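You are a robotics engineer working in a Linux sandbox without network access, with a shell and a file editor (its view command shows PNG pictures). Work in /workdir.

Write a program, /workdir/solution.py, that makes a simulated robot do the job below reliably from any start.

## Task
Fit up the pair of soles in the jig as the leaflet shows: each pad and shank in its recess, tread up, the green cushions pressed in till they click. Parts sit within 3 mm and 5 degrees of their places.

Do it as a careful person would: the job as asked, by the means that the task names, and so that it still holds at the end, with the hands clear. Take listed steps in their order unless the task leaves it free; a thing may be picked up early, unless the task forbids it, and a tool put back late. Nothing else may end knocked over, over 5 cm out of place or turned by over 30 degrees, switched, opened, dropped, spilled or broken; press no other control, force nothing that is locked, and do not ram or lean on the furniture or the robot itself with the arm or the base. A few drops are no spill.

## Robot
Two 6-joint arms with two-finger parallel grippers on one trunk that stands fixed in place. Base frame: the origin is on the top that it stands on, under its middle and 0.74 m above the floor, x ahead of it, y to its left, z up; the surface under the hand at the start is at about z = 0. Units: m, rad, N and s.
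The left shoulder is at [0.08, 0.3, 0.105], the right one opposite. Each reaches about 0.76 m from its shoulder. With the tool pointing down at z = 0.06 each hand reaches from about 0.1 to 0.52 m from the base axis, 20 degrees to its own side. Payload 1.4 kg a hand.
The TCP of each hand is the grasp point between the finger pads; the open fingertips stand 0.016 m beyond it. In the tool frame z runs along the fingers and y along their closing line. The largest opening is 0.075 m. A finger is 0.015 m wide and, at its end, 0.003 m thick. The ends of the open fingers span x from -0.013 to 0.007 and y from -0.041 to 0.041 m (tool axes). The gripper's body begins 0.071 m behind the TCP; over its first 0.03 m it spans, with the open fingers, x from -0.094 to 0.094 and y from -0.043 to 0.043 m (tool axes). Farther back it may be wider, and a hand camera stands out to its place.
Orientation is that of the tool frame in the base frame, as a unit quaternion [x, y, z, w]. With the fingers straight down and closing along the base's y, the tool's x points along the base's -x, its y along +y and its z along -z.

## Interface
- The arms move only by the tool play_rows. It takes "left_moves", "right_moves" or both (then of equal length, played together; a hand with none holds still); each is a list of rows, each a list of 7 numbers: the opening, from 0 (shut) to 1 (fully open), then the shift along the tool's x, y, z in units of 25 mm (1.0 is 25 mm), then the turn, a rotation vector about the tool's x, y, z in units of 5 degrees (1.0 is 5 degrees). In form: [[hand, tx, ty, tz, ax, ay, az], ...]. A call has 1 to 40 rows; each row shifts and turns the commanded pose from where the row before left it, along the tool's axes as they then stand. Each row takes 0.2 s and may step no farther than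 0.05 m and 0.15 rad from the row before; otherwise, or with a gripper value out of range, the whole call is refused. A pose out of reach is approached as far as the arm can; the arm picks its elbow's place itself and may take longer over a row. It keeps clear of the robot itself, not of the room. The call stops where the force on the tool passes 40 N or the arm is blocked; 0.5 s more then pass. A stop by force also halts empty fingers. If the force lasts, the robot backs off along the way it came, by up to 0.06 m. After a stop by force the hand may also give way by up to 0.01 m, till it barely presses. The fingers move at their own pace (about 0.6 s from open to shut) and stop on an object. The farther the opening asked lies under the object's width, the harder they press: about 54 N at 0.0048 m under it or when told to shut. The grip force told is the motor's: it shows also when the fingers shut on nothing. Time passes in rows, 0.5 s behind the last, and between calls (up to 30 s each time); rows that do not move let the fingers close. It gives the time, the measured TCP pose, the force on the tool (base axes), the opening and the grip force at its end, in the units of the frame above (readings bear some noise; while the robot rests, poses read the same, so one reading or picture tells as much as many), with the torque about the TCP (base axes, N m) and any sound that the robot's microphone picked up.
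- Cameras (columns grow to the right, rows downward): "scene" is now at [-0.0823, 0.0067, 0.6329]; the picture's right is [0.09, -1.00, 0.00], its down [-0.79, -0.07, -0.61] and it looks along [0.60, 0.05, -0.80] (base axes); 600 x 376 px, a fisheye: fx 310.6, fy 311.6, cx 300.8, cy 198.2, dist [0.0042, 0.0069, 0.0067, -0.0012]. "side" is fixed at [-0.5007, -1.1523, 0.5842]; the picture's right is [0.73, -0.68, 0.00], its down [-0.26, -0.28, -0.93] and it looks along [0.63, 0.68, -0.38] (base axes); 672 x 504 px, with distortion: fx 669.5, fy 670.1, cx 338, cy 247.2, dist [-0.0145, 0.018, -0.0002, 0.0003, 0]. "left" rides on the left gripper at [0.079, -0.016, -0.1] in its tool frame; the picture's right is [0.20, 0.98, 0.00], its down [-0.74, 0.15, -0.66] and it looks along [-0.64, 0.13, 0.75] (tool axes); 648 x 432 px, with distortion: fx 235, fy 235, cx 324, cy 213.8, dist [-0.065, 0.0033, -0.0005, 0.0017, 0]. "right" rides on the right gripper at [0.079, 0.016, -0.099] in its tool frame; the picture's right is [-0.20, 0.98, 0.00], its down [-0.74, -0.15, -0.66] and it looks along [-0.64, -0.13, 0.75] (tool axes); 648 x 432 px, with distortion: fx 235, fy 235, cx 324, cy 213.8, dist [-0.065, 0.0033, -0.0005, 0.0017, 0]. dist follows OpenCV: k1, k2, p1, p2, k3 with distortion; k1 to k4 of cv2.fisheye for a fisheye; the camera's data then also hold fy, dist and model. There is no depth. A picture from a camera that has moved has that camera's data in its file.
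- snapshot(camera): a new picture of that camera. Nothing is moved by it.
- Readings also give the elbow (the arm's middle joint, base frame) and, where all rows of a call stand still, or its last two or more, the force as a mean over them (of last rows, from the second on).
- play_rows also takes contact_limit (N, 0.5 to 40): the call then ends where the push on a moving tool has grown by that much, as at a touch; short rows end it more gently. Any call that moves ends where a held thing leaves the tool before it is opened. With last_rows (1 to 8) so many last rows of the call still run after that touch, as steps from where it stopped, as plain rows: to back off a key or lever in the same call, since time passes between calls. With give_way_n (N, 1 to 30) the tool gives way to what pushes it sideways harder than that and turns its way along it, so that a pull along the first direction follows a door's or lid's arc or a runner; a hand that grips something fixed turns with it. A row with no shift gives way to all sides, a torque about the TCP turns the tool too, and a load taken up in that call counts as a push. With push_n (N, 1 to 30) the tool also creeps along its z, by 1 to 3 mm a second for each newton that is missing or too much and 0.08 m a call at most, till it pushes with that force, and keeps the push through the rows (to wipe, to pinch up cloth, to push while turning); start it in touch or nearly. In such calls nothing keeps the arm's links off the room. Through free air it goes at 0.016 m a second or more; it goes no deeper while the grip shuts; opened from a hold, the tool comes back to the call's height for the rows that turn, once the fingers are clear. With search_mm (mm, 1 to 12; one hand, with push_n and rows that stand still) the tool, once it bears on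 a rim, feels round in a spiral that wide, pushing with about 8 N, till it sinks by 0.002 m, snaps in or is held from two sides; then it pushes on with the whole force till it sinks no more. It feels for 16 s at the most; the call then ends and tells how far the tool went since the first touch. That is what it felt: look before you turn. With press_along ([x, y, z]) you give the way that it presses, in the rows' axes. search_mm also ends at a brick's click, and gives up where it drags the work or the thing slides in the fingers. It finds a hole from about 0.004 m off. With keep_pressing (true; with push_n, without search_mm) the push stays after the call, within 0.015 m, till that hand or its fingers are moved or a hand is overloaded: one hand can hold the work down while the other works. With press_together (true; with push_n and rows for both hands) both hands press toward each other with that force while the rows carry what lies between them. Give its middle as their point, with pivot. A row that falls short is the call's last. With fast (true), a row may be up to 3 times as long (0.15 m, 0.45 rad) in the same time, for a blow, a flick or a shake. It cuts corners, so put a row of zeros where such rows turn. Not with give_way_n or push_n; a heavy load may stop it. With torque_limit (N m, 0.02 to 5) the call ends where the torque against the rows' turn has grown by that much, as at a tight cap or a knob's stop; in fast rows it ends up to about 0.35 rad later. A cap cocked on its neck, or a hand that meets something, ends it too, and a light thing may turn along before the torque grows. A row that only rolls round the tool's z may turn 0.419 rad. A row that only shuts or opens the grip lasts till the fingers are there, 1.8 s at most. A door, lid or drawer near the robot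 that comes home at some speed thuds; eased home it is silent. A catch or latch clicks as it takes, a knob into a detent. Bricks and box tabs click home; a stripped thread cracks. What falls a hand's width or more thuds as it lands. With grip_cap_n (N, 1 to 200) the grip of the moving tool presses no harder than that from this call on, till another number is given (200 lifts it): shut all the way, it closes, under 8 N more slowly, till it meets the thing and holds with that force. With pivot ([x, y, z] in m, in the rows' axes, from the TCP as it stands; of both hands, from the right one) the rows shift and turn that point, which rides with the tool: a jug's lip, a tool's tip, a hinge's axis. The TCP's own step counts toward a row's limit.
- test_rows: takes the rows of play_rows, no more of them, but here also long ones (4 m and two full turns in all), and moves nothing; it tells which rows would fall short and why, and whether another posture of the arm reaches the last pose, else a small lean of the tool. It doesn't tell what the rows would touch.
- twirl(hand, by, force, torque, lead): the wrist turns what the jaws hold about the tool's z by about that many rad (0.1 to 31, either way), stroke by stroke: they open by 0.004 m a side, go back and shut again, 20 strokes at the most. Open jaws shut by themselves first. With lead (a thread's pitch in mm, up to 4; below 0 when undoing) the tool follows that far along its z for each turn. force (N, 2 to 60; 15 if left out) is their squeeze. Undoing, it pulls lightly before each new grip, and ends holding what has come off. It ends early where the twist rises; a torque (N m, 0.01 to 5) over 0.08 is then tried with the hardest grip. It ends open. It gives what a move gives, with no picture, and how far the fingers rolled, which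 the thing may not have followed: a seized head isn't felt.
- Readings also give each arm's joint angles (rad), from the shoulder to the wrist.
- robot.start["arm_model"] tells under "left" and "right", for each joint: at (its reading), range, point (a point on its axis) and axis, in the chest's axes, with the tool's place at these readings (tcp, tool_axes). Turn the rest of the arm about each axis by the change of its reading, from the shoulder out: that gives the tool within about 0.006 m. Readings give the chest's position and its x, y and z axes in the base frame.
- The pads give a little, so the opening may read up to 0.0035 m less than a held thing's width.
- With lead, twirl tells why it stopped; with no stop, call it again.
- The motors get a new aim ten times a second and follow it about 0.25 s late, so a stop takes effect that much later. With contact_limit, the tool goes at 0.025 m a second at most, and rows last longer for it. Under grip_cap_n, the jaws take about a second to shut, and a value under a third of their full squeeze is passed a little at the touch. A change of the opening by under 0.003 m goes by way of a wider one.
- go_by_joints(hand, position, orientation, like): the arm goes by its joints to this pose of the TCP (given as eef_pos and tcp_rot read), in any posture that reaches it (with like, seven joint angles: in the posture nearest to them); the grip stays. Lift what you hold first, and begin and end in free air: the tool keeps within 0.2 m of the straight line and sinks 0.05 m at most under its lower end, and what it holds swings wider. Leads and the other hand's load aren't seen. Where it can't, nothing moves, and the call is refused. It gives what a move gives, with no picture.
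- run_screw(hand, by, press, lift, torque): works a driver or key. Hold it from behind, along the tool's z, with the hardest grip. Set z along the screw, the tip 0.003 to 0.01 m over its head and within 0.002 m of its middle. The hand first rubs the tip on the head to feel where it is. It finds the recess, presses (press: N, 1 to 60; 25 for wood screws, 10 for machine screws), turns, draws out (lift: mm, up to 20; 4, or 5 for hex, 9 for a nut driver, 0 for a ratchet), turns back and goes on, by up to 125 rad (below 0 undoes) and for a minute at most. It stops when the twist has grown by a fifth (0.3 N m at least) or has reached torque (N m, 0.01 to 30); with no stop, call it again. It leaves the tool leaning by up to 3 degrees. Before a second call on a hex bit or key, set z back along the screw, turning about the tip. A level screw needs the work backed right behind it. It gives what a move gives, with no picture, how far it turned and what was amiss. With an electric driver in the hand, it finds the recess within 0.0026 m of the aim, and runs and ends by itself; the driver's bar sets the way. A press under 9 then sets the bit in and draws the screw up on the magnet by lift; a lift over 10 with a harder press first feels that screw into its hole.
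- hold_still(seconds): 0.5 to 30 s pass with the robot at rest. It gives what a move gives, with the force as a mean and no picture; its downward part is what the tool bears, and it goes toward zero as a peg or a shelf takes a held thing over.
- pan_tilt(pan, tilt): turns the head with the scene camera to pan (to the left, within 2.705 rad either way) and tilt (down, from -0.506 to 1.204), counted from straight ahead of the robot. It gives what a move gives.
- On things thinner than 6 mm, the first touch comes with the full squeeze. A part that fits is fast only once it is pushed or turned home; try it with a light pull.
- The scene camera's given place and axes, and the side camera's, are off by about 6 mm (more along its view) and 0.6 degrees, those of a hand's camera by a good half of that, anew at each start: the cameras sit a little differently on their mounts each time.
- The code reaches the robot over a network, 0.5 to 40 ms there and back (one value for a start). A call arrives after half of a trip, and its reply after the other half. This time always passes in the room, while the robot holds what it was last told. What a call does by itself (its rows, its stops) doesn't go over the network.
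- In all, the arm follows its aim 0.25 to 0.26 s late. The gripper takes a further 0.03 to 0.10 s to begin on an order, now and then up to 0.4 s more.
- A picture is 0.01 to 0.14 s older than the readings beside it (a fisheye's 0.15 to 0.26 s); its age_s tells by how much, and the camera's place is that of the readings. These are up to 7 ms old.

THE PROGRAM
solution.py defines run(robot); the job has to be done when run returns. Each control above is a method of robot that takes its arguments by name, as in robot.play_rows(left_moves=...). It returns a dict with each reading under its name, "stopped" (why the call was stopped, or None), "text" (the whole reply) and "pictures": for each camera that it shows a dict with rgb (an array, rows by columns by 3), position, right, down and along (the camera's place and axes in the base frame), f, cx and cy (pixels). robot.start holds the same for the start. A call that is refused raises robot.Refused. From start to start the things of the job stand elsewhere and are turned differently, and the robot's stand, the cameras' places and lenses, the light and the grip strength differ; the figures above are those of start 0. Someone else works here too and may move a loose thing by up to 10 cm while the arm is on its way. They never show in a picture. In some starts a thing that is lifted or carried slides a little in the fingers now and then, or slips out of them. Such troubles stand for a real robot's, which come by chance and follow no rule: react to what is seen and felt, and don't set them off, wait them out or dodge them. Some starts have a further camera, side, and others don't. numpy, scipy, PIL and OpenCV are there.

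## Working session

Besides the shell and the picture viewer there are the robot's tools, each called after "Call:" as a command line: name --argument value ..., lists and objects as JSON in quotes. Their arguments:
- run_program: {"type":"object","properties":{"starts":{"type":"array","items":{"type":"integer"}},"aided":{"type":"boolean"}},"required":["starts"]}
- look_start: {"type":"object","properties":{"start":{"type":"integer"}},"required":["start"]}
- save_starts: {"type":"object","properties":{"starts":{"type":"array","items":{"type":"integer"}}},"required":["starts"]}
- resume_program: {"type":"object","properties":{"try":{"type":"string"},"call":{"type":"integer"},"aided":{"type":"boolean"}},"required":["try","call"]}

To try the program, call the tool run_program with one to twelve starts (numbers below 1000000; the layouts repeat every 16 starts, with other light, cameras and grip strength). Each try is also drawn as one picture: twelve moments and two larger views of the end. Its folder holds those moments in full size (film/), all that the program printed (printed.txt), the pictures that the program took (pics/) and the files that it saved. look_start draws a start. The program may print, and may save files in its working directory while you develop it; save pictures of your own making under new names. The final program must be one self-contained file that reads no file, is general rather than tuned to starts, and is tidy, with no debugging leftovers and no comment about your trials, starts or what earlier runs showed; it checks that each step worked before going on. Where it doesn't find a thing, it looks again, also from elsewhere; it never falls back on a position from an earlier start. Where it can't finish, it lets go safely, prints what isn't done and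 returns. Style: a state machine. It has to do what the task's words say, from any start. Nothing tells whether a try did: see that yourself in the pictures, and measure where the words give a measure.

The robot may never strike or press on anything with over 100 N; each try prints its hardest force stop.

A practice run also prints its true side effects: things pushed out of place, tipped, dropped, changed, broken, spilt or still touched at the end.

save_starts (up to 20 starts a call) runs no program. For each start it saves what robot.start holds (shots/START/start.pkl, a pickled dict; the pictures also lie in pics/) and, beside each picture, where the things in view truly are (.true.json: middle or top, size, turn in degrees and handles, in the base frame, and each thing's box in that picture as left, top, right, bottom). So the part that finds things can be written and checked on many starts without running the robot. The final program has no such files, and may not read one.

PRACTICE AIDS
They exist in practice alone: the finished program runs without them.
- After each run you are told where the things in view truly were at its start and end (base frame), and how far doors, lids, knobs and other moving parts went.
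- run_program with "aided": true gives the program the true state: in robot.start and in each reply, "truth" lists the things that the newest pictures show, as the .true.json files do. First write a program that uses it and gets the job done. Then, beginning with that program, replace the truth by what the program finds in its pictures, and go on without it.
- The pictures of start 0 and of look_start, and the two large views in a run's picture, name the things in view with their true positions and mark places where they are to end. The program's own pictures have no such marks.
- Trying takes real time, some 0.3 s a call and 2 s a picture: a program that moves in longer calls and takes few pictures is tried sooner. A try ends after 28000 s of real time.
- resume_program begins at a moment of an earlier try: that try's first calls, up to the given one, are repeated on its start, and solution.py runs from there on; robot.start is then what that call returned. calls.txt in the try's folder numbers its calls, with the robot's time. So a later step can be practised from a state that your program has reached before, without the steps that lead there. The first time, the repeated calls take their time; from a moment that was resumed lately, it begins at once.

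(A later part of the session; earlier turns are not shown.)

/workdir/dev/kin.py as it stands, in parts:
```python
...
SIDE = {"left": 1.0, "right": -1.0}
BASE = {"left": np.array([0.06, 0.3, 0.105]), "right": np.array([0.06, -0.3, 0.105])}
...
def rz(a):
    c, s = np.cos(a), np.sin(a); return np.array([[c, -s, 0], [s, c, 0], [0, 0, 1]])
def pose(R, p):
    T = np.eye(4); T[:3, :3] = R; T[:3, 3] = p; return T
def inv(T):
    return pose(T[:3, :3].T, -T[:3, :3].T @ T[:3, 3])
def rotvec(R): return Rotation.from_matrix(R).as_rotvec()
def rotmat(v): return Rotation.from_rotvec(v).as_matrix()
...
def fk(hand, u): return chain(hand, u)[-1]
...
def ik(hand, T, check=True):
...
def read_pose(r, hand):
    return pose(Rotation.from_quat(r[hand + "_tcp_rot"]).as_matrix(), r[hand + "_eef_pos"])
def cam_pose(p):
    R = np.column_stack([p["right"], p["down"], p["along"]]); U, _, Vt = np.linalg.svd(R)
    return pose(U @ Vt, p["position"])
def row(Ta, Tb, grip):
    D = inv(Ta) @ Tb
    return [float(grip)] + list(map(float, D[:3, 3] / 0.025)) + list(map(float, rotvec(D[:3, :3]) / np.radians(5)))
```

View /workdir/v/a.png

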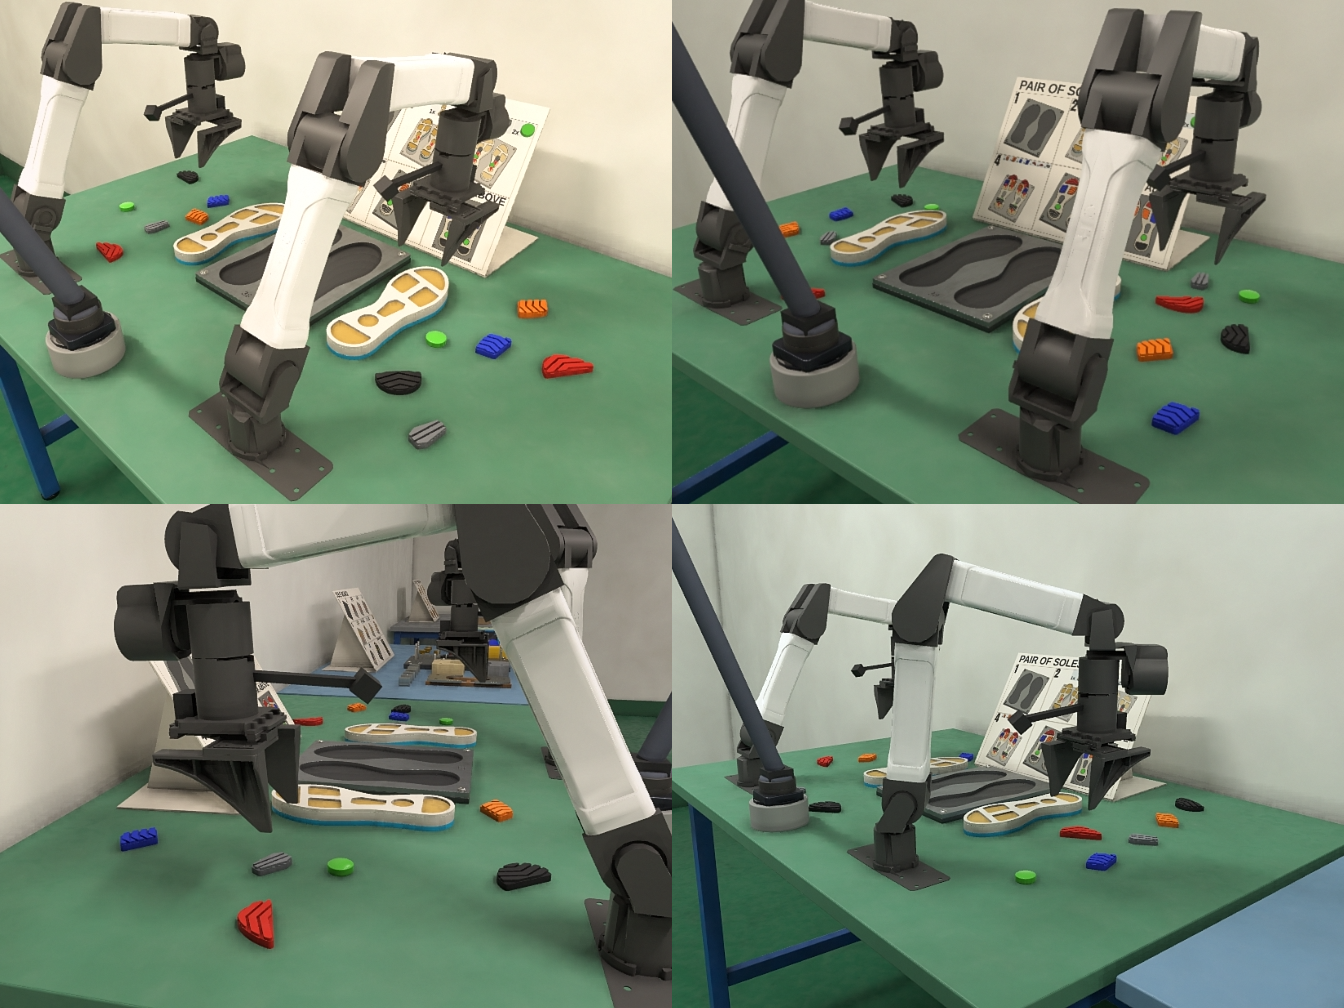

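```bash
cd /workdir/dev && cat > drv.py <<'EOF'
import pickle, time
class Dev:
    def __init__(s, robot):
        s.robot = robot; s.r = robot.start; s.log = []
        s.cmd = {h: read_pose(robot.start, h) for h in SIDE}; s.grip = {h: 1.0 for h in SIDE}
    def u(s, h): return ik(h, s.cmd[h], False)
    def play(s, h, Ts, **kw):
        for i in range(0, len(Ts), 40):
            rows = []
            for T in Ts[i:i + 40]:
                rows.append(row(s.cmd[h], T, s.grip[h])); s.cmd[h] = T
            s.r = s.robot.play_rows(**{h + "_moves": rows}, **kw)
            extra = [l for l in s.r["text"].split("\n") if not l.startswith(("clock", "left_", "right_", "chest", "head")) and "joints allow" not in l]
            if s.r["stopped"] or extra: print("!!", s.r["stopped"], extra)
        return s.r
    def joint_path(s, h, u1, step=0.04, turn=0.12):
        u0 = s.u(h); n = 1
        while True:
            Ts = [fk(h, u0 + (u1 - u0) * k / n) for k in range(n + 1)]
            D = [inv(a) @ b for a, b in zip(Ts, Ts[1:])]
            f = max(max(np.linalg.norm(d[:3, 3]) / step, np.linalg.norm(rotvec(d[:3, :3])) / turn) for d in D)
            if f <= 1: return Ts[1:]
            n = max(n + 1, int(np.ceil(n * f)))
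    def line(s, h, T1, step=0.02, turn=0.08):
        T0 = s.cmd[h]; w = rotvec(T0[:3, :3].T @ T1[:3, :3]); d = T1[:3, 3] - T0[:3, 3]
        n = max(1, int(np.ceil(max(np.linalg.norm(d) / step, np.linalg.norm(w) / turn))))
        return [pose(T0[:3, :3] @ rotmat(w * k / n), T0[:3, 3] + d * k / n) for k in range(1, n + 1)]
    def go(s, h, u1):
        Ts = s.joint_path(h, u1); return s.play(h, Ts + [Ts[-1]])
    def snap(s, cam, tag=""):
        p = s.robot.snapshot(camera=cam)
        s.log.append(dict(tag=tag, cam=cam, pic=p["pictures"][cam], r={k: v for k, v in s.r.items() if k != "pictures"}, cmd=dict(s.cmd), truth=p.get("truth")))
        return p["pictures"][cam]
    def save(s): pickle.dump(s.log, open("log.pkl", "wb"))
HANDPTS = np.array([[0, .04, .016], [0, -.04, .016], [.079, 0, -.09], [-.094, .05, -.071], [-.094, -.05, -.071], [0, .06, -.06], [0, -.06, -.06], [-.12, 0, -.17]])
def handpts(T): return HANDPTS @ T[:3, :3].T + T[:3, 3]
EOF
cat > ex1.py <<'EOF'
def ok(h, u):
    T = fk(h, u); P = handpts(T)
    if P[:, 2].min() < 0.05: return False
    if np.any(P[:, 0] > 0.53 + 0.3 * P[:, 2]) : return False
    if np.min(np.linalg.norm(P[:, :2] - BASE[h][:2], axis=1)) < 0.15: return False
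    return True
def run(robot):
    d = Dev(robot); rng = np.random.default_rng(1)
    d.go("left", np.array([0.9, 0.2, 1.3, 1.3, 0, 0]))
    d.go("right", np.array([-0.9, 0.2, 1.3, 1.3, 0, 0]))
    for pan, tilt in ((0, 1.0), (-0.3, 0.7), (-0.7, 1.0), (0.7, 1.0)):
        d.r = robot.pan_tilt(pan=pan, tilt=tilt); d.r = robot.hold_still(seconds=0.5); d.snap("scene")
    for h, targets, N in (("right", [(0.37, -0.176), (0.389, -0.371), (0.37, -0.28)], 45), ("left", [(0.369, 0.136), (0.37, 0.0), (0.37, -0.1)], 35)):
        n = 0
        while n < N:
            tx, ty = targets[n % 3]
            u = np.array([rng.uniform(-1.4, 1.4), rng.uniform(-0.3, 1.3), rng.uniform(0.5, 2.3), rng.uniform(0.0, 1.5), rng.uniform(-0.7, 0.7), rng.uniform(-2, 2)])
            T = fk(h, u)
            cam = T[:3, :3] @ [0.079, -0.016 * SIDE[h], -0.1] + T[:3, 3]
            if not (0.13 < cam[2] < 0.26) or T[2, 2] > -0.75: continue
            v = T[:3, :3] @ [-0.3, 0.1 * SIDE[h], 0.95]
            hit = cam - v * cam[2] / v[2]
            if np.hypot(hit[0] - tx, hit[1] - ty) > 0.06 or not ok(h, u): continue
            u0 = d.u(h)
            if not all(ok(h, u0 + (u - u0) * k / 12) for k in range(1, 12)): continue
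            d.go(h, u); d.snap(h); n += 1
        d.go(h, np.array([0.9 * SIDE[h], 0.2, 1.3, 1.3, 0, 0]))
    d.save()
EOF
cat kin.py drv.py ex1.py > ../solution.py
```

```text
(no output)
```

Call:
run_program --starts '[0]' --aided true

```text
start 0: the program ran to its end; ended at 300 s after 176 calls; force stops 0; side effects: none; picture: runs/003_start0/film.png
truly, at the start (base frame, m): right midsole middle [0.369, 0.136, 0.012], turned -177.0 degrees; heel pad middle [0.179, -0.332, 0.006], turned -90.0 degrees; shank middle [0.523, 0.164, 0.005], turned 130.0 degrees; right outer pad middle [0.334, -0.609, 0.006], turned -73.0 degrees; right inner pad middle [0.228, 0.125, 0.006], turned 170.0 degrees; right toe pad middle [0.115, 0.182, 0.006], turned 68.0 degrees; left midsole middle [0.389, -0.371, 0.012], turned -97.0 degrees; heel pad middle [0.41, 0.355, 0.006], turned -52.0 degrees; shank middle [0.274, -0.677, 0.005], turned -118.0 degrees; left outer pad middle [0.537, 0.033, 0.006], turned 100.0 degrees; left inner pad middle [0.586, -0.507, 0.006], turned -89.0 degrees; left toe pad middle [0.43, -0.593, 0.006], turned -52.0 degrees; heel cushion middle [0.527, 0.288, 0.005], turned -132.0 degrees; heel cushion middle [0.315, -0.535, 0.005], turned 5.0 degrees; leaflet middle [0.658, -0.227, 0.133], turned -90.0 degrees
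truly, at the end (base frame, m): right midsole middle [0.369, 0.136, 0.012], turned -177.0 degrees; heel pad middle [0.179, -0.332, 0.006], turned -90.0 degrees; shank middle [0.523, 0.164, 0.005], turned 130.0 degrees; right outer pad middle [0.334, -0.609, 0.006], turned -73.0 degrees; right inner pad middle [0.228, 0.125, 0.006], turned 170.0 degrees; right toe pad middle [0.115, 0.182, 0.006], turned 68.0 degrees; left midsole middle [0.389, -0.371, 0.012], turned -97.0 degrees; heel pad middle [0.41, 0.355, 0.006], turned -52.0 degrees; shank middle [0.274, -0.677, 0.005], turned -118.0 degrees; left outer pad middle [0.537, 0.033, 0.006], turned 100.0 degrees; left inner pad middle [0.586, -0.507, 0.006], turned -89.0 degrees; left toe pad middle [0.43, -0.593, 0.006], turned -52.0 degrees; heel cushion middle [0.527, 0.288, 0.005], turned -132.0 degrees; heel cushion middle [0.315, -0.535, 0.005], turned 5.0 degrees
```

```bash
cd /workdir; cat runs/003_start0/printed.txt | head; cat > dev/util.py <<'EOF'
import numpy as np, cv2, pickle
from PIL import Image
np.set_printoptions(precision=4,suppress=True,linewidth=220)
def montage(ims, cols, path, scale=1.0, labels=None):
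    ims=[cv2.resize(np.ascontiguousarray(i),None,fx=scale,fy=scale,interpolation=cv2.INTER_AREA if scale<1 else cv2.INTER_CUBIC) for i in ims]
    h=max(i.shape[0] for i in ims); w=max(i.shape[1] for i in ims); rows=(len(ims)+cols-1)//cols
    W=np.zeros((rows*h,cols*w,3),np.uint8)
    for k,i in enumerate(ims):
        if i.ndim==2: i=np.dstack([i]*3)
        i=i.copy()
        if labels is not None: cv2.putText(i,str(labels[k]),(3,14),0,0.5,(255,255,0),1)
        W[(k//cols)*h:(k//cols)*h+i.shape[0],(k%cols)*w:(k%cols)*w+i.shape[1]]=i
    Image.fromarray(W).save(path)
EOF
cd dev; python3 -c "
from util import *
L=pickle.load(open('../runs/003_start0/log.pkl','rb'))
idx=list(range(4,34))
montage([L[i]['pic']['rgb'] for i in idx],6,'../v/a.png',0.5,idx)
print(L[5]['truth'][:2] if L[5]['truth'] else None)
"
```

```text
[{'name': 'right midsole', 'centre': [0.369, 0.136, 0.012], 'size': [0.096, 0.262, 0.024], 'yaw': -177.0, 'tilt': 0, 'foot_top_z': [0.0, 0.024]}, {'name': 'heel pad', 'centre': [0.179, -0.332, 0.006], 'size': [0.063, 0.036, 0.011], 'yaw': -90.0, 'tilt': 0, 'foot_top_z': [0.0, 0.011]}]
```

View /workdir/v/a.png

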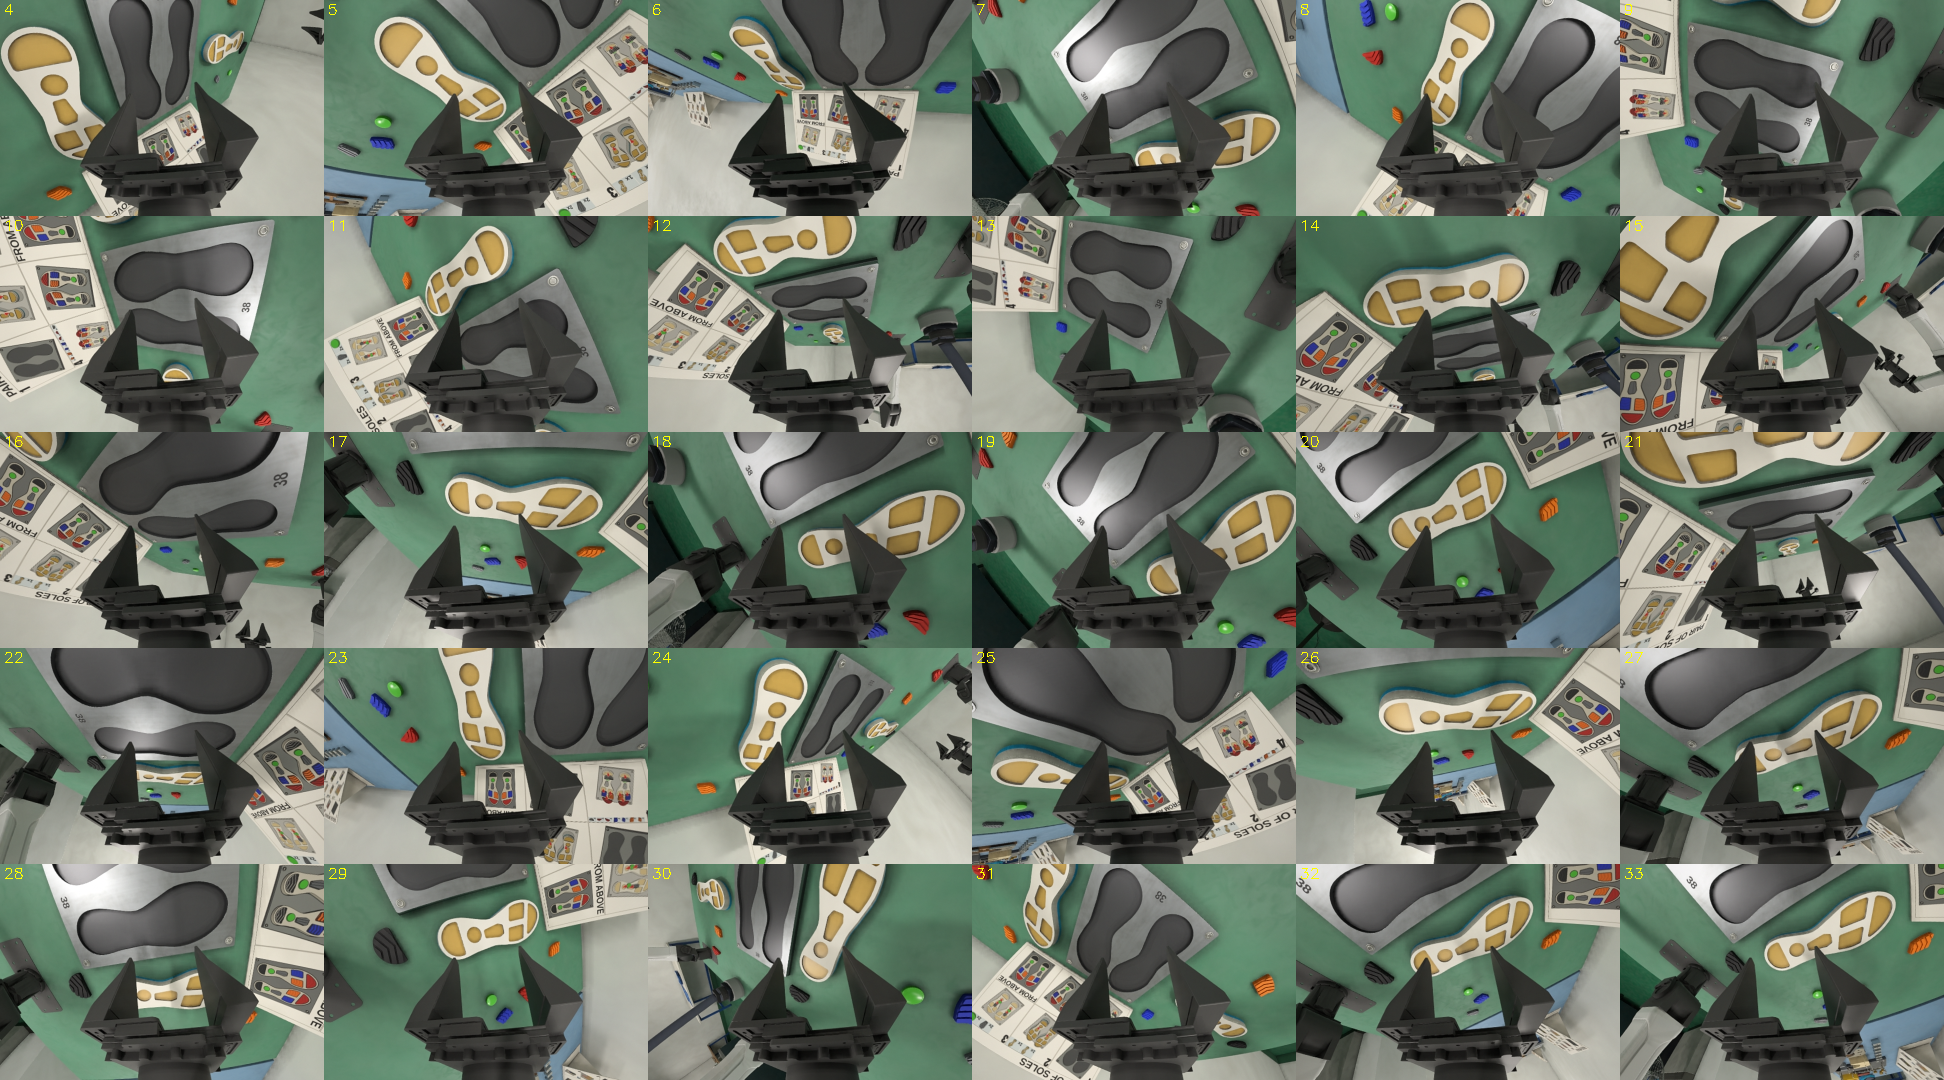

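```bash
cd /workdir/dev; python3 -c "
from util import *
L=pickle.load(open('../runs/003_start0/log.pkl','rb'))
idx=[14,15,4,9]
montage([L[i]['pic']['rgb'] for i in idx],2,'../v/a.png',1.5,idx)
idx=list(range(34,64))
montage([L[i]['pic']['rgb'] for i in idx],6,'../v/b.png',0.5,idx)
"
```

```text
(no output)
```

View /workdir/v/a.png

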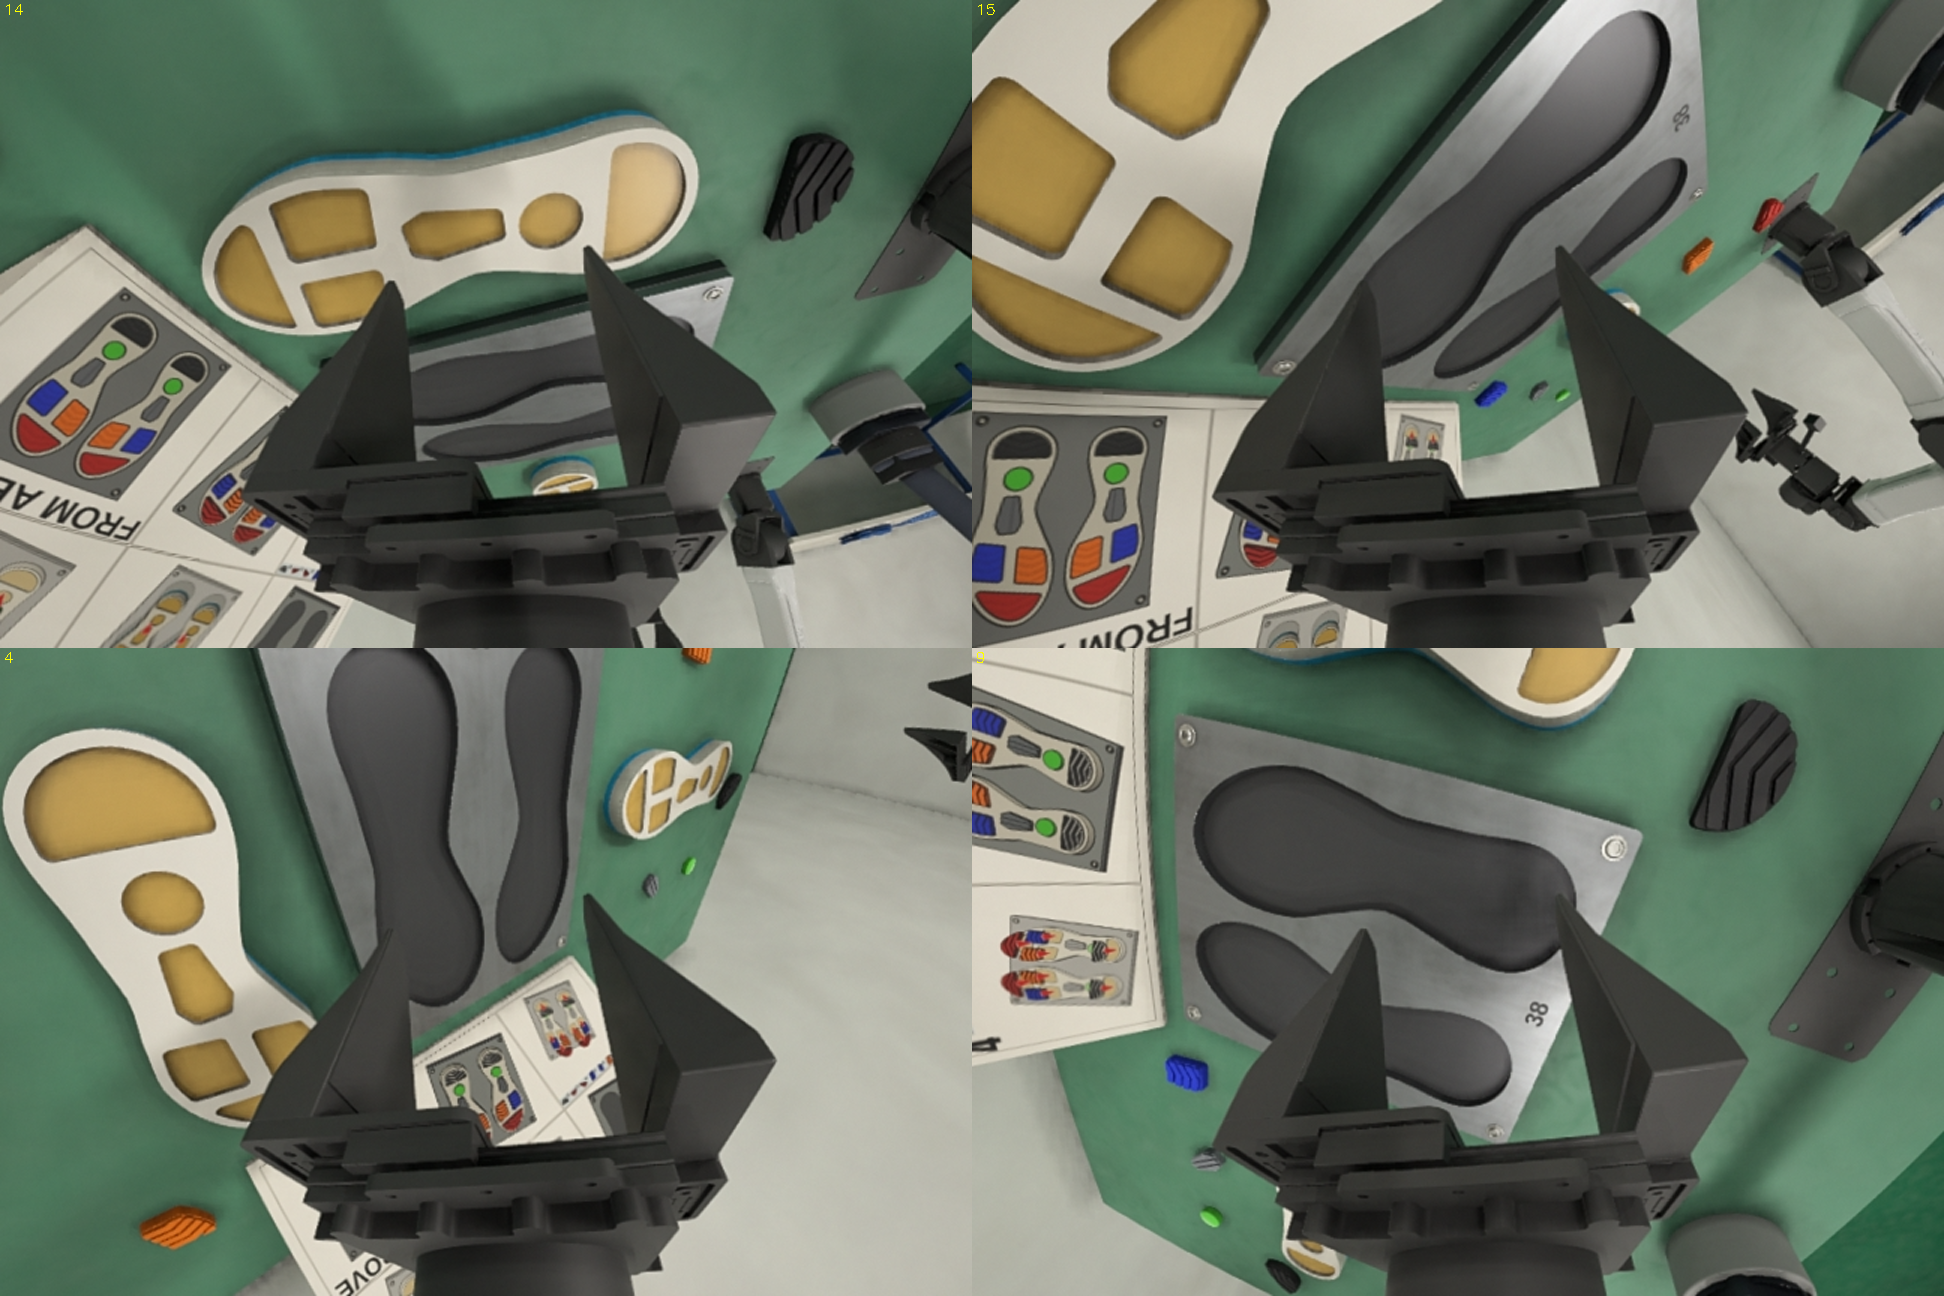

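```bash
cd /workdir/dev; cat > cam.py <<'EOF'
from kin import *
def proj_cam(p, X):
    z = np.maximum(X[..., 2], 1e-4); x = X[..., 0] / z; y = X[..., 1] / z; k = p["dist"]; r2 = x * x + y * y
    if p["model"] == "fisheye":
        r = np.sqrt(r2) + 1e-12; t = np.arctan(r); t2 = t * t
        s = t * (1 + t2 * (k[0] + t2 * (k[1] + t2 * (k[2] + t2 * k[3])))) / r; xd, yd = x * s, y * s
    else:
        r2 = np.minimum(r2, 6.0)
        s = 1 + r2 * (k[0] + r2 * (k[1] + r2 * k[4]))
        xd = x * s + 2 * k[2] * x * y + k[3] * (r2 + 2 * x * x); yd = y * s + k[2] * (r2 + 2 * y * y) + 2 * k[3] * x * y
    return np.stack([p["f"] * xd + p["cx"], p["fy"] * yd + p["cy"]], -1)
def tf(T, X): return X @ T[:3, :3].T + T[:3, 3]
def proj(p, C, X): return proj_cam(p, tf(inv(C), X))
def rays(p, uv):
    K = np.array([[p["f"], 0, p["cx"]], [0, p["fy"], p["cy"]], [0, 0, 1.0]]); uv = np.asarray(uv, float).reshape(-1, 1, 2)
    if p["model"] == "fisheye": n = cv2.fisheye.undistortPoints(uv, K, np.array(p["dist"], float))
    else: n = cv2.undistortPointsIter(uv, K, np.array(p["dist"], float), None, None, (3, 30, 1e-7))
    n = n.reshape(-1, 2); return np.column_stack([n, np.ones(len(n))])
def to_plane(p, C, uv, z):
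    d = rays(p, uv) @ C[:3, :3].T; return C[:3, 3] + d * ((z - C[2, 3]) / d[:, 2])[:, None]
def rectify(p, C, T, w, h, res, img=None):
    xs = np.arange(-w / 2, w / 2, res) + res / 2; ys = -(np.arange(-h / 2, h / 2, res) + res / 2)
    X = np.stack(list(np.meshgrid(xs, ys)) + [np.zeros((len(ys), len(xs)))], -1)
    uv = proj(p, C, tf(T, X)).astype(np.float32)
    return cv2.remap(p["rgb"] if img is None else img, uv[..., 0], uv[..., 1], cv2.INTER_CUBIC)
EOF
python3 -c "
from util import *; from cam import *
L=pickle.load(open('../runs/003_start0/log.pkl','rb'))
idx=[i for i in range(4,49) if (i-4)%3][:24]
T=pose(rz(np.radians(-97)),[0.389,-0.371,0.024])
ims=[]
for i in idx:
    im=rectify(L[i]['pic'],cam_pose(L[i]['pic']),T,0.16,0.34,0.001)
    cv2.rectangle(im,(80-48,170-131),(80+48,170+131),(255,0,0),1); ims.append(im)
montage(ims,12,'../v/a.png',1,idx)
"
```

```text
(no output)
```

View /workdir/v/a.png

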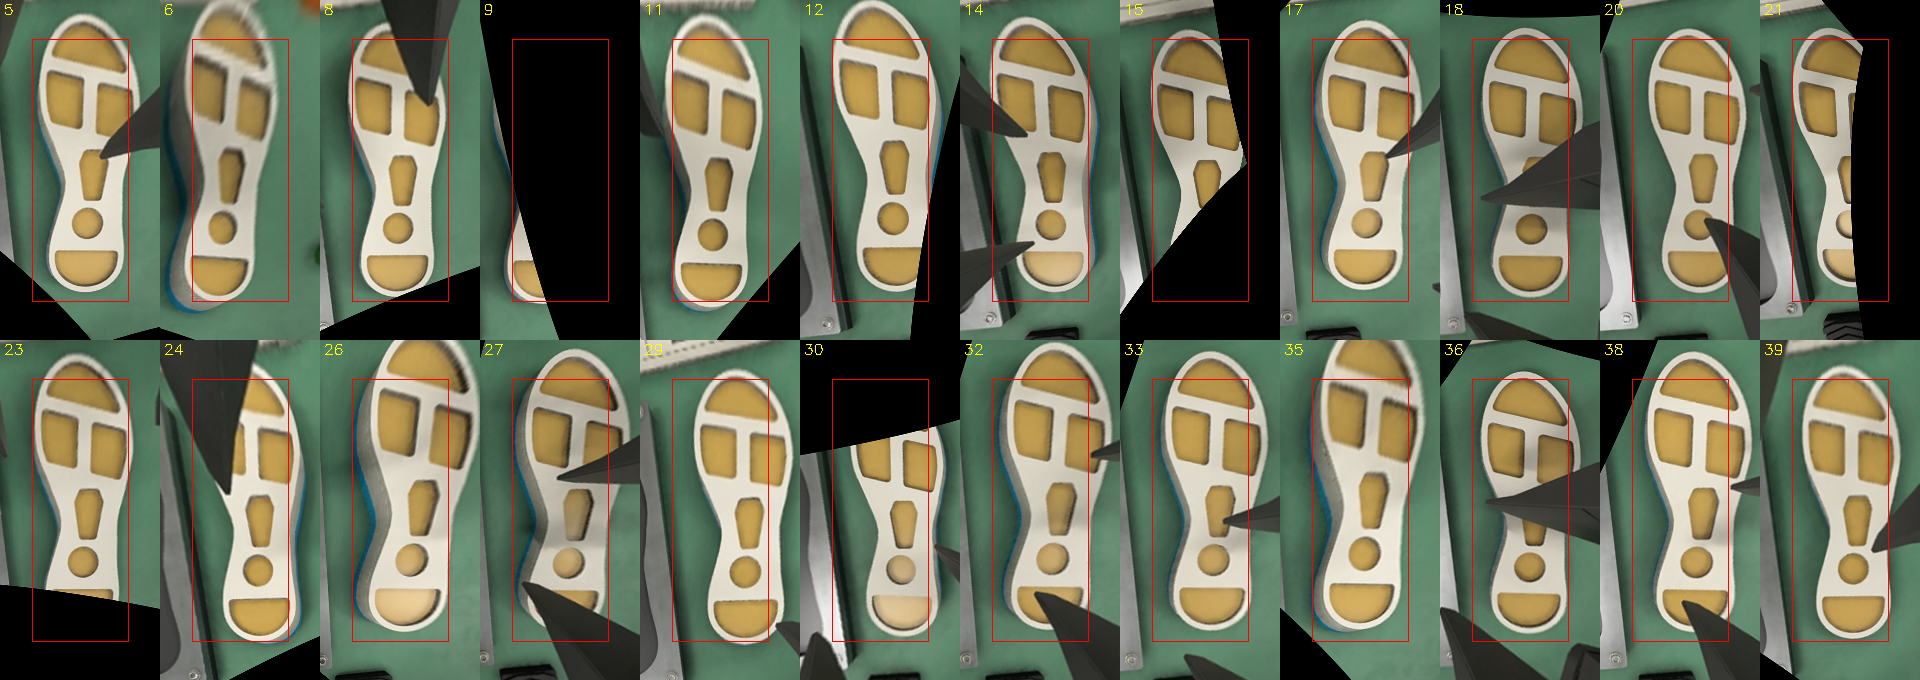

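```bash
cd /workdir/dev; cat > edge.py <<'EOF'
from cam import *
from scipy.ndimage import gaussian_filter1d, map_coordinates
def resample(P, step=None, n=None):
    Q = np.vstack([P, P[:1]]); s = np.r_[0, np.cumsum(np.linalg.norm(np.diff(Q, axis=0), axis=1))]
    n = n or int(round(s[-1] / step)); t = np.arange(n) * s[-1] / n
    return np.column_stack([np.interp(t, s, Q[:, k]) for k in range(P.shape[1])])
def ccw(P):
    a = np.sum(P[:, 0] * np.roll(P[:, 1], -1) - P[:, 1] * np.roll(P[:, 0], -1)); return P if a > 0 else P[::-1]
def normals(P):
    t = np.roll(P, -1, 0) - np.roll(P, 1, 0); t /= np.linalg.norm(t, axis=1)[:, None]; return np.column_stack([t[:, 1], -t[:, 0]])
def z3(P, z): return np.column_stack([P, np.full(len(P), z)])
def measure(p, img, M, X, N, reach, mask=None):
    """M: object->camera. Looks for the strongest fall of img along N."""
    Xc = tf(M, X); uv = proj_cam(p, Xc); Tn = np.cross([0, 0, 1.0], N)
    t = proj_cam(p, tf(M, X + 1e-4 * Tn)) - uv; t /= np.linalg.norm(t, axis=1)[:, None] + 1e-12
    n = np.column_stack([t[:, 1], -t[:, 0]]); o = proj_cam(p, tf(M, X + 1e-4 * N)) - uv
    sg = np.sum(n * o, 1); n *= np.sign(sg)[:, None]; ppm = np.abs(sg) / 0.1
    s = np.arange(-reach - 1, reach + 1.01, 0.5); S = uv[:, None] + s[None, :, None] * n[:, None]
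    v = map_coordinates(img, [S[..., 1], S[..., 0]], order=1, mode="nearest")
    g = v[:, :-2] - v[:, 2:]; k = np.argmax(g[:, 1:-1], 1) + 1; i = np.arange(len(k))
    a, b, c = g[i, k - 1], g[i, k], g[i, k + 1]; d = s[k + 1] + 0.25 * (a - c) / np.minimum(a - 2 * b + c, -1e-6)
    H, W = img.shape; ok = (Xc[:, 2] > 0.03) & (uv[:, 0] > 3) & (uv[:, 0] < W - 4) & (uv[:, 1] > 3) & (uv[:, 1] < H - 4) & (b >= a) & (b >= c)
    if mask is not None: ok &= ~mask[np.clip(uv[:, 1].astype(int), 0, H - 1), np.clip(uv[:, 0].astype(int), 0, W - 1)]
    return uv + d[:, None] * n, n, np.where(ok, b, 0), d, ppm
def delta(v): return pose(rotmat(v[3:]), v[:3])
def fit6(p, img, M, X, N, reaches, mask, thr=8, prior=1e-3):
    for reach in reaches:
        q, n, b, d, _ = measure(p, img, M, X, N, reach, mask); ok = b > thr
        if ok.sum() < 20: return M, 0, 9
        for it in range(3):
            f = lambda v: np.sum((proj_cam(p, tf(M @ delta(v), X[ok])) - q[ok]) * n[ok], 1)
            r = f(np.zeros(6)); J = np.column_stack([(f(np.eye(6)[k] * 1e-5) - r) / 1e-5 for k in range(6)])
            w = 1 / (1 + (r / max(0.4, reach / 4)) ** 2)
            M = M @ delta(-np.linalg.solve(J.T @ (J * w[:, None]) + np.diag([1, 1, 1, 30, 30, 30]) * 1e3 * reach, J.T @ (w * r)))
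    return M, int(np.sum(np.abs(r) < 0.7)), float(np.median(np.abs(r)))
EOF
cat > b1.py <<'EOF'
from util import *; from edge import *
L=pickle.load(open('../runs/003_start0/log.pkl','rb'))
# gripper masks from the temporal variance
masks={}
for h in SIDE:
    A=np.array([l['pic']['rgb'].mean(2) for l in L if l['cam']==h]); m=np.percentile(A,80,axis=0)<105
    m=cv2.morphologyEx(m.astype(np.uint8),cv2.MORPH_CLOSE,np.ones((9,9)))
    masks[h]=cv2.dilate(m,np.ones((7,7)))>0
p=L[29]['pic']; T=pose(rz(np.radians(-97)),[0.389,-0.371,0.024]); res=0.00025
im=rectify(p,cam_pose(p),T,0.16,0.34,res)
w=(im[...,2]>150).astype(np.uint8); n,lab,st,_=cv2.connectedComponentsWithStats(w); w=(lab==1+np.argmax(st[1:,4])).astype(np.uint8)
cs,_=cv2.findContours(w,cv2.RETR_CCOMP,cv2.CHAIN_APPROX_NONE); cs=sorted(cs,key=cv2.contourArea,reverse=True)[:7]
C=[gaussian_filter1d(c[:,0].astype(float)*[res,-res],3,axis=0,mode='wrap') for c in cs]
lo,hi=C[0].min(0),C[0].max(0); print(hi-lo)
C=[ccw((c-(lo+hi)/2)*[0.096,0.262]/(hi-lo)) for c in C]
C=[C[0]]+sorted(C[1:],key=lambda c:-c[:,1].mean())
C=[resample(c,0.0015) for c in C]; print([(len(c),c.mean(0)) for c in C])
pickle.dump((C,masks),open('m0.pkl','wb'))
montage([im[::2,::2],w[::2,::2]*255,masks['left'].astype(np.uint8)*255,masks['right'].astype(np.uint8)*255],4,'../v/a.png',0.6)
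EOF
python3 b1.py
```

```text
[0.0986 0.2744]
[(415, array([ 0.0011, -0.0001])), (123, array([-0.0018,  0.1006])), (105, array([-0.0236,  0.0537])), (105, array([0.0232, 0.0459])), (89, array([ 0.0059, -0.0146])), (65, array([ 0.0019, -0.0622])), (113, array([ 0.0023, -0.1038]))]
```

View /workdir/v/a.png

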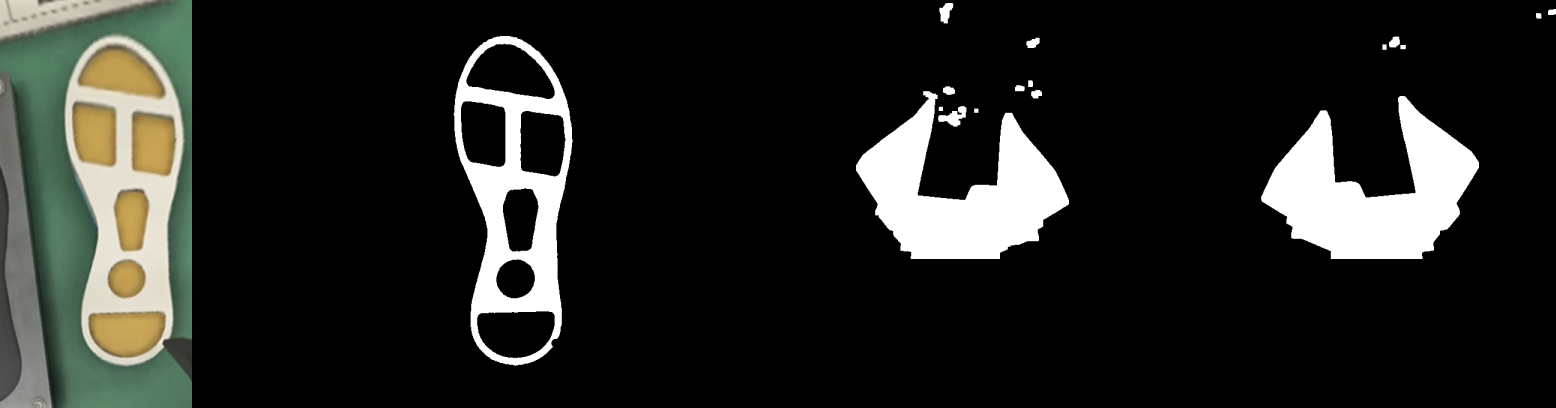

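```bash
cd /workdir/dev; cat > b2.py <<'EOF'
from util import *; from edge import *
import scipy.sparse as sp, scipy.sparse.linalg as spl
L=pickle.load(open('../runs/003_start0/log.pkl','rb')); C,masks=pickle.load(open('m0.pkl','rb'))
OBJ={1:pose(rz(np.radians(-97)),[0.389,-0.371,0.024]),-1:pose(rz(np.radians(-177)),[0.369,0.136,0.024])}
def model(C,m):
    X=np.vstack(C); N=np.vstack([normals(c)*(1 if k==0 else -1) for k,c in enumerate(C)])
    return z3(X*[m,1],0),z3(N*[m,1],0)
def coarse(p,m,mask):
    res=0.002; T=OBJ[m]; Cp=cam_pose(p); b=p['rgb'][...,2].astype(np.float32)/255
    im=rectify(p,Cp,T,0.26,0.44,res,b); val=rectify(p,Cp,T,0.26,0.44,res,(~mask).astype(np.float32))>0.9
    im=np.where(val,np.clip((im-0.55)*5,-1,1),0).astype(np.float32); best=(-1,)
    for s in np.arange(0.94,1.17,0.03):
      for a in np.radians(np.arange(-6,7,2)):
        t=np.zeros((170,80),np.uint8); R=rz(a)[:2,:2]
        P=[np.int32(((c*[m,1])@R.T*s/res*[1,-1]+[39.5,84.5])*16) for c in C]
        cv2.fillPoly(t,P[:1],1,shift=4); o=cv2.dilate(t,np.ones((5,5))); cv2.fillPoly(t,P[1:],0,shift=4)
        t=(t*2.0-o).astype(np.float32); r=cv2.matchTemplate(im,t,cv2.TM_CCORR)/o.sum(); _,v,_,loc=cv2.minMaxLoc(r)
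        if v>best[0]: best=(v,s,a,(loc[0]+40-65)*res,-(loc[1]+85-110)*res)
    v,s,a,x,y=best; M=inv(Cp)@T@pose(rz(a),[x,y,0]); M[:3,3]/=s
    return M,v
V=[]
for i,l in enumerate(L):
    if l['cam'] not in SIDE: continue
    p=l['pic']; img=cv2.GaussianBlur(p['rgb'][...,2].astype(np.float32),(0,0),0.7)
    for m in (1,-1):
        if np.linalg.norm(OBJ[m][:3,3]-p['position'])>0.36: continue
        M,v=coarse(p,m,masks[l['cam']])
        if v<0.3: continue
        X,N=model(C,m); M,n,e=fit6(p,img,M,X,N,[6,5,4,3,2,2],masks[l['cam']])
        print(i,m,round(v,2),n,round(e,2))
        if n>450: V.append(dict(i=i,m=m,M=M,img=img,h=l['cam']))
pickle.dump(V,open('v0.pkl','wb'))
EOF
python3 b2.py | tr '\n' ';'
```

```text
4 1 0.56 714 0.24;5 1 0.69 816 0.31;6 1 0.43 956 0.2;7 1 0.41 454 0.32;8 1 0.61 796 0.27;11 1 0.56 982 0.24;12 1 0.66 468 0.57;14 1 0.52 458 0.63;15 1 0.41 415 0.31;17 1 0.71 734 0.38;18 1 0.54 567 0.45;19 1 0.52 453 0.49;20 1 0.72 611 0.49;21 1 0.4 335 0.49;22 1 0.38 659 0.23;23 1 0.65 829 0.23;24 1 0.55 538 0.4;26 1 0.57 889 0.33;27 1 0.5 650 0.31;28 1 0.39 450 0.21;29 1 0.8 895 0.27;30 1 0.51 475 0.46;31 1 0.51 816 0.18;32 1 0.68 743 0.3;33 1 0.77 776 0.36;35 1 0.62 991 0.22;36 1 0.64 501 0.54;37 1 0.62 590 0.43;38 1 0.73 628 0.46;39 1 0.77 970 0.21;40 1 0.33 337 0.27;41 1 0.57 788 0.28;42 1 0.5 538 0.35;44 1 0.81 921 0.29;45 1 0.56 815 0.25;46 1 0.64 939 0.23;47 1 0.69 1001 0.2;48 1 0.61 422 0.63;49 -1 0.6 853 0.25;52 -1 0.65 805 0.28;53 -1 0.69 782 0.41;55 -1 0.48 568 0.33;56 -1 0.59 775 0.29;58 -1 0.55 685 0.34;59 -1 0.32 326 0.35;60 -1 0.32 351 0.33;61 -1 0.41 468 0.45;62 -1 0.43 609 0.25;63 -1 0.54 562 0.42;64 -1 0.65 507 0.57;65 -1 0.46 531 0.26;66 -1 0.54 680 0.31;67 -1 0.44 398 0.39;68 -1 0.38 567 0.27;70 -1 0.66 544 0.54;71 -1 0.38 406 0.33;73 -1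 0.67 959 0.24;74 -1 0.66 931 0.28;76 -1 0.74 859 0.27;79 -1 0.4 502 0.43;80 -1 0.31 433 0.37;81 -1 0.76 579 0.55;82 -1 0.62 774 0.25;83 -1 0.59 889 0.29;
```

```bash
cd /workdir/dev; cat > b3.py <<'EOF'
from util import *; from edge import *
import scipy.sparse as sp, scipy.sparse.linalg as spl, sys
L=pickle.load(open('../runs/003_start0/log.pkl','rb')); C,masks=pickle.load(open('m0.pkl','rb')); V=pickle.load(open('v0.pkl','rb'))
K={h:np.zeros(8) for h in SIDE}
def lens(p,k):
    q=dict(p); q['f']=p['f']+k[0]; q['fy']=p['fy']+k[0]+k[1]; q['cx']=p['cx']+k[2]; q['cy']=p['cy']+k[3]; q['dist']=p['dist']+np.r_[k[4:8],0]*0.01; return q
def model(C,m):
    X=np.vstack(C); N=np.vstack([normals(c)*(1 if k==0 else -1) for k,c in enumerate(C)])
    return z3(X*[m,1],0),z3(N*[m,1],0)
for it in range(14):
    nP=sum(map(len,C)); nV=len(V); o=nP+6*nV; tot=o+16+1
    H=np.zeros((tot,tot)); g=np.zeros(tot); allr=[]
    for j,v in enumerate(V):
        p0=L[v['i']]['pic']; p=lens(p0,K[v['h']]); X,N=model(C,v['m']); M=v['M']
        q,n,b,d,ppm=measure(p,v['img'],M,X,N,2.5,masks[v['h']]); ok=(b>12)&(ppm>0.6); idx=np.nonzero(ok)[0]
        f=lambda p,M,X: np.sum((proj_cam(p,tf(M,X[ok]))-q[ok])*n[ok],1)
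        r=f(p,M,X); allr.append(r)
        Jp=np.column_stack([(f(p,M@delta(np.eye(6)[k]*1e-5),X)-r)/1e-2 for k in range(6)])
        Jk=np.column_stack([(f(lens(p0,K[v['h']]+np.eye(8)[k]*1e-3),M,X)-r)/1e-3 for k in range(8)])
        Js=(f(p,M,X+N*1e-5)-r)/1e-2
        w=1/(1+(r/0.4)**2); J=np.hstack([Jp,Jk]); cols=np.r_[nP+6*j+np.arange(6),o+(8 if v['h']=='left' else 0)+np.arange(8)]
        H[np.ix_(cols,cols)]+=J.T@(J*w[:,None]); g[cols]+=J.T@(w*r)
        H[idx,idx]+=Js*Js*w; g[idx]+=Js*w*r; B=J*(Js*w)[:,None]; H[np.ix_(idx,cols)]+=B; H[np.ix_(cols,idx)]+=B.T
    D=np.r_[np.full(nP,0.05),np.full(6*nV,1e-4),np.full(16,1e-3 if it>3 else 1e6),1]
    x=-np.linalg.solve(H+np.diag(D),g)
    X,N=model(C,1); X=X[:,:2]+N[:,:2]*x[:nP,None]*1e-3; C=np.split(X,np.cumsum([len(c) for c in C])[:-1])
    C=[resample(gaussian_filter1d(c,0.45,axis=0,mode='wrap'),n=len(c)) for c in C] if it<12 else C
    for j,v in enumerate(V): v['M']=v['M']@delta(x[nP+6*j:nP+6*j+6]*1e-3)
    K['right']+=x[o:o+8]; K['left']+=x[o+8:o+16]
    r=np.concatenate(allr); print(it,np.median(np.abs(r)),np.ptp(C[0],axis=0),K['right'],K['left'])
pickle.dump((C,V,K),open('m1.pkl','wb'))
EOF
python3 b3.py
```

```text
0 0.3353723287507198 [0.0958 0.2619] [ 0.     -0.     -0.     -0.     -0.     -0.0001  0.      0.    ] [ 0. -0. -0. -0.  0.  0.  0.  0.]
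1 0.1228915899973666 [0.0955 0.2619] [ 0.     -0.     -0.     -0.     -0.0001 -0.0002  0.0001  0.0001] [ 0.     -0.     -0.     -0.     -0.     -0.      0.      0.0001]
2 0.0758032798715833 [0.0955 0.2619] [ 0.     -0.     -0.     -0.     -0.0001 -0.0003  0.0002  0.0003] [ 0.     -0.     -0.     -0.     -0.     -0.      0.0001  0.0001]
3 0.07473149522973735 [0.0955 0.2619] [ 0.     -0.     -0.     -0.     -0.0002 -0.0005  0.0003  0.0004] [ 0.     -0.     -0.     -0.     -0.     -0.0001  0.0001  0.0001]
4 0.07474119960997695 [0.0955 0.2619] [ 0.2418  0.1992 -0.6829 -0.8025 -0.0032 -0.0037  0.0066  0.0036] [ 0.6162 -0.2776 -0.3649 -0.1798 -0.0001 -0.0118 -0.0334  0.0147]
5 0.07312905415712671 [0.0955 0.2619] [ 0.2409  0.2359 -0.7663 -0.9339 -0.0007 -0.0047  0.0082  0.0041] [ 0.6651 -0.3073 -0.4294 -0.2246 -0.0027 -0.0125 -0.0382  0.0143]
6 0.0729404836880137 [0.0955 0.2619] [ 0.2471  0.239  -0.7885 -0.9506 -0.001  -0.0047  0.0082  0.004 ] [ 0.6712 -0.3123 -0.4378 -0.2379 -0.0036 -0.0127 -0.0391  0.0148]
7 0.07299192249651427 [0.0955 0.2618] [ 0.2504  0.2388 -0.7907 -0.9516 -0.001  -0.0048  0.0082  0.0041] [ 0.6727 -0.315  -0.4402 -0.242  -0.0039 -0.0127 -0.0395  0.0147]
8 0.0730512067659019 [0.0954 0.2618] [ 0.2495  0.239  -0.7922 -0.9527 -0.001  -0.0048  0.0083  0.0041] [ 0.6792 -0.3157 -0.4396 -0.2359 -0.0032 -0.0132 -0.0395  0.0149]
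9 0.07302372902531824 [0.0954 0.2618] [ 0.2493  0.2394 -0.7919 -0.9555 -0.001  -0.0048  0.0081  0.0041] [ 0.6708 -0.3155 -0.4416 -0.2446 -0.0039 -0.0128 -0.0396  0.0146]
10 0.07304378971266229 [0.0954 0.2618] [ 0.2494  0.2394 -0.7936 -0.9528 -0.001  -0.0048  0.0083  0.004 ] [ 0.6767 -0.3153 -0.4398 -0.2379 -0.0032 -0.0132 -0.0395  0.0149]
11 0.07303281873278963 [0.0954 0.2618] [ 0.2503  0.2387 -0.7911 -0.9536 -0.0009 -0.0048  0.0081  0.0041] [ 0.6745 -0.3164 -0.4402 -0.2431 -0.0037 -0.0129 -0.0397  0.0147]
12 0.07296986132693745 [0.0954 0.2618] [ 0.2484  0.2397 -0.7931 -0.9549 -0.001  -0.0048  0.0083  0.0041] [ 0.6758 -0.3155 -0.4401 -0.2385 -0.0032 -0.0132 -0.0395  0.0149]
13 0.07256546243855647 [0.0954 0.2618] [ 0.2514  0.2293 -0.7945 -0.9331 -0.0016 -0.0047  0.0083  0.0039] [ 0.6481 -0.306  -0.4369 -0.2596 -0.0071 -0.0116 -0.0389  0.0144]
```

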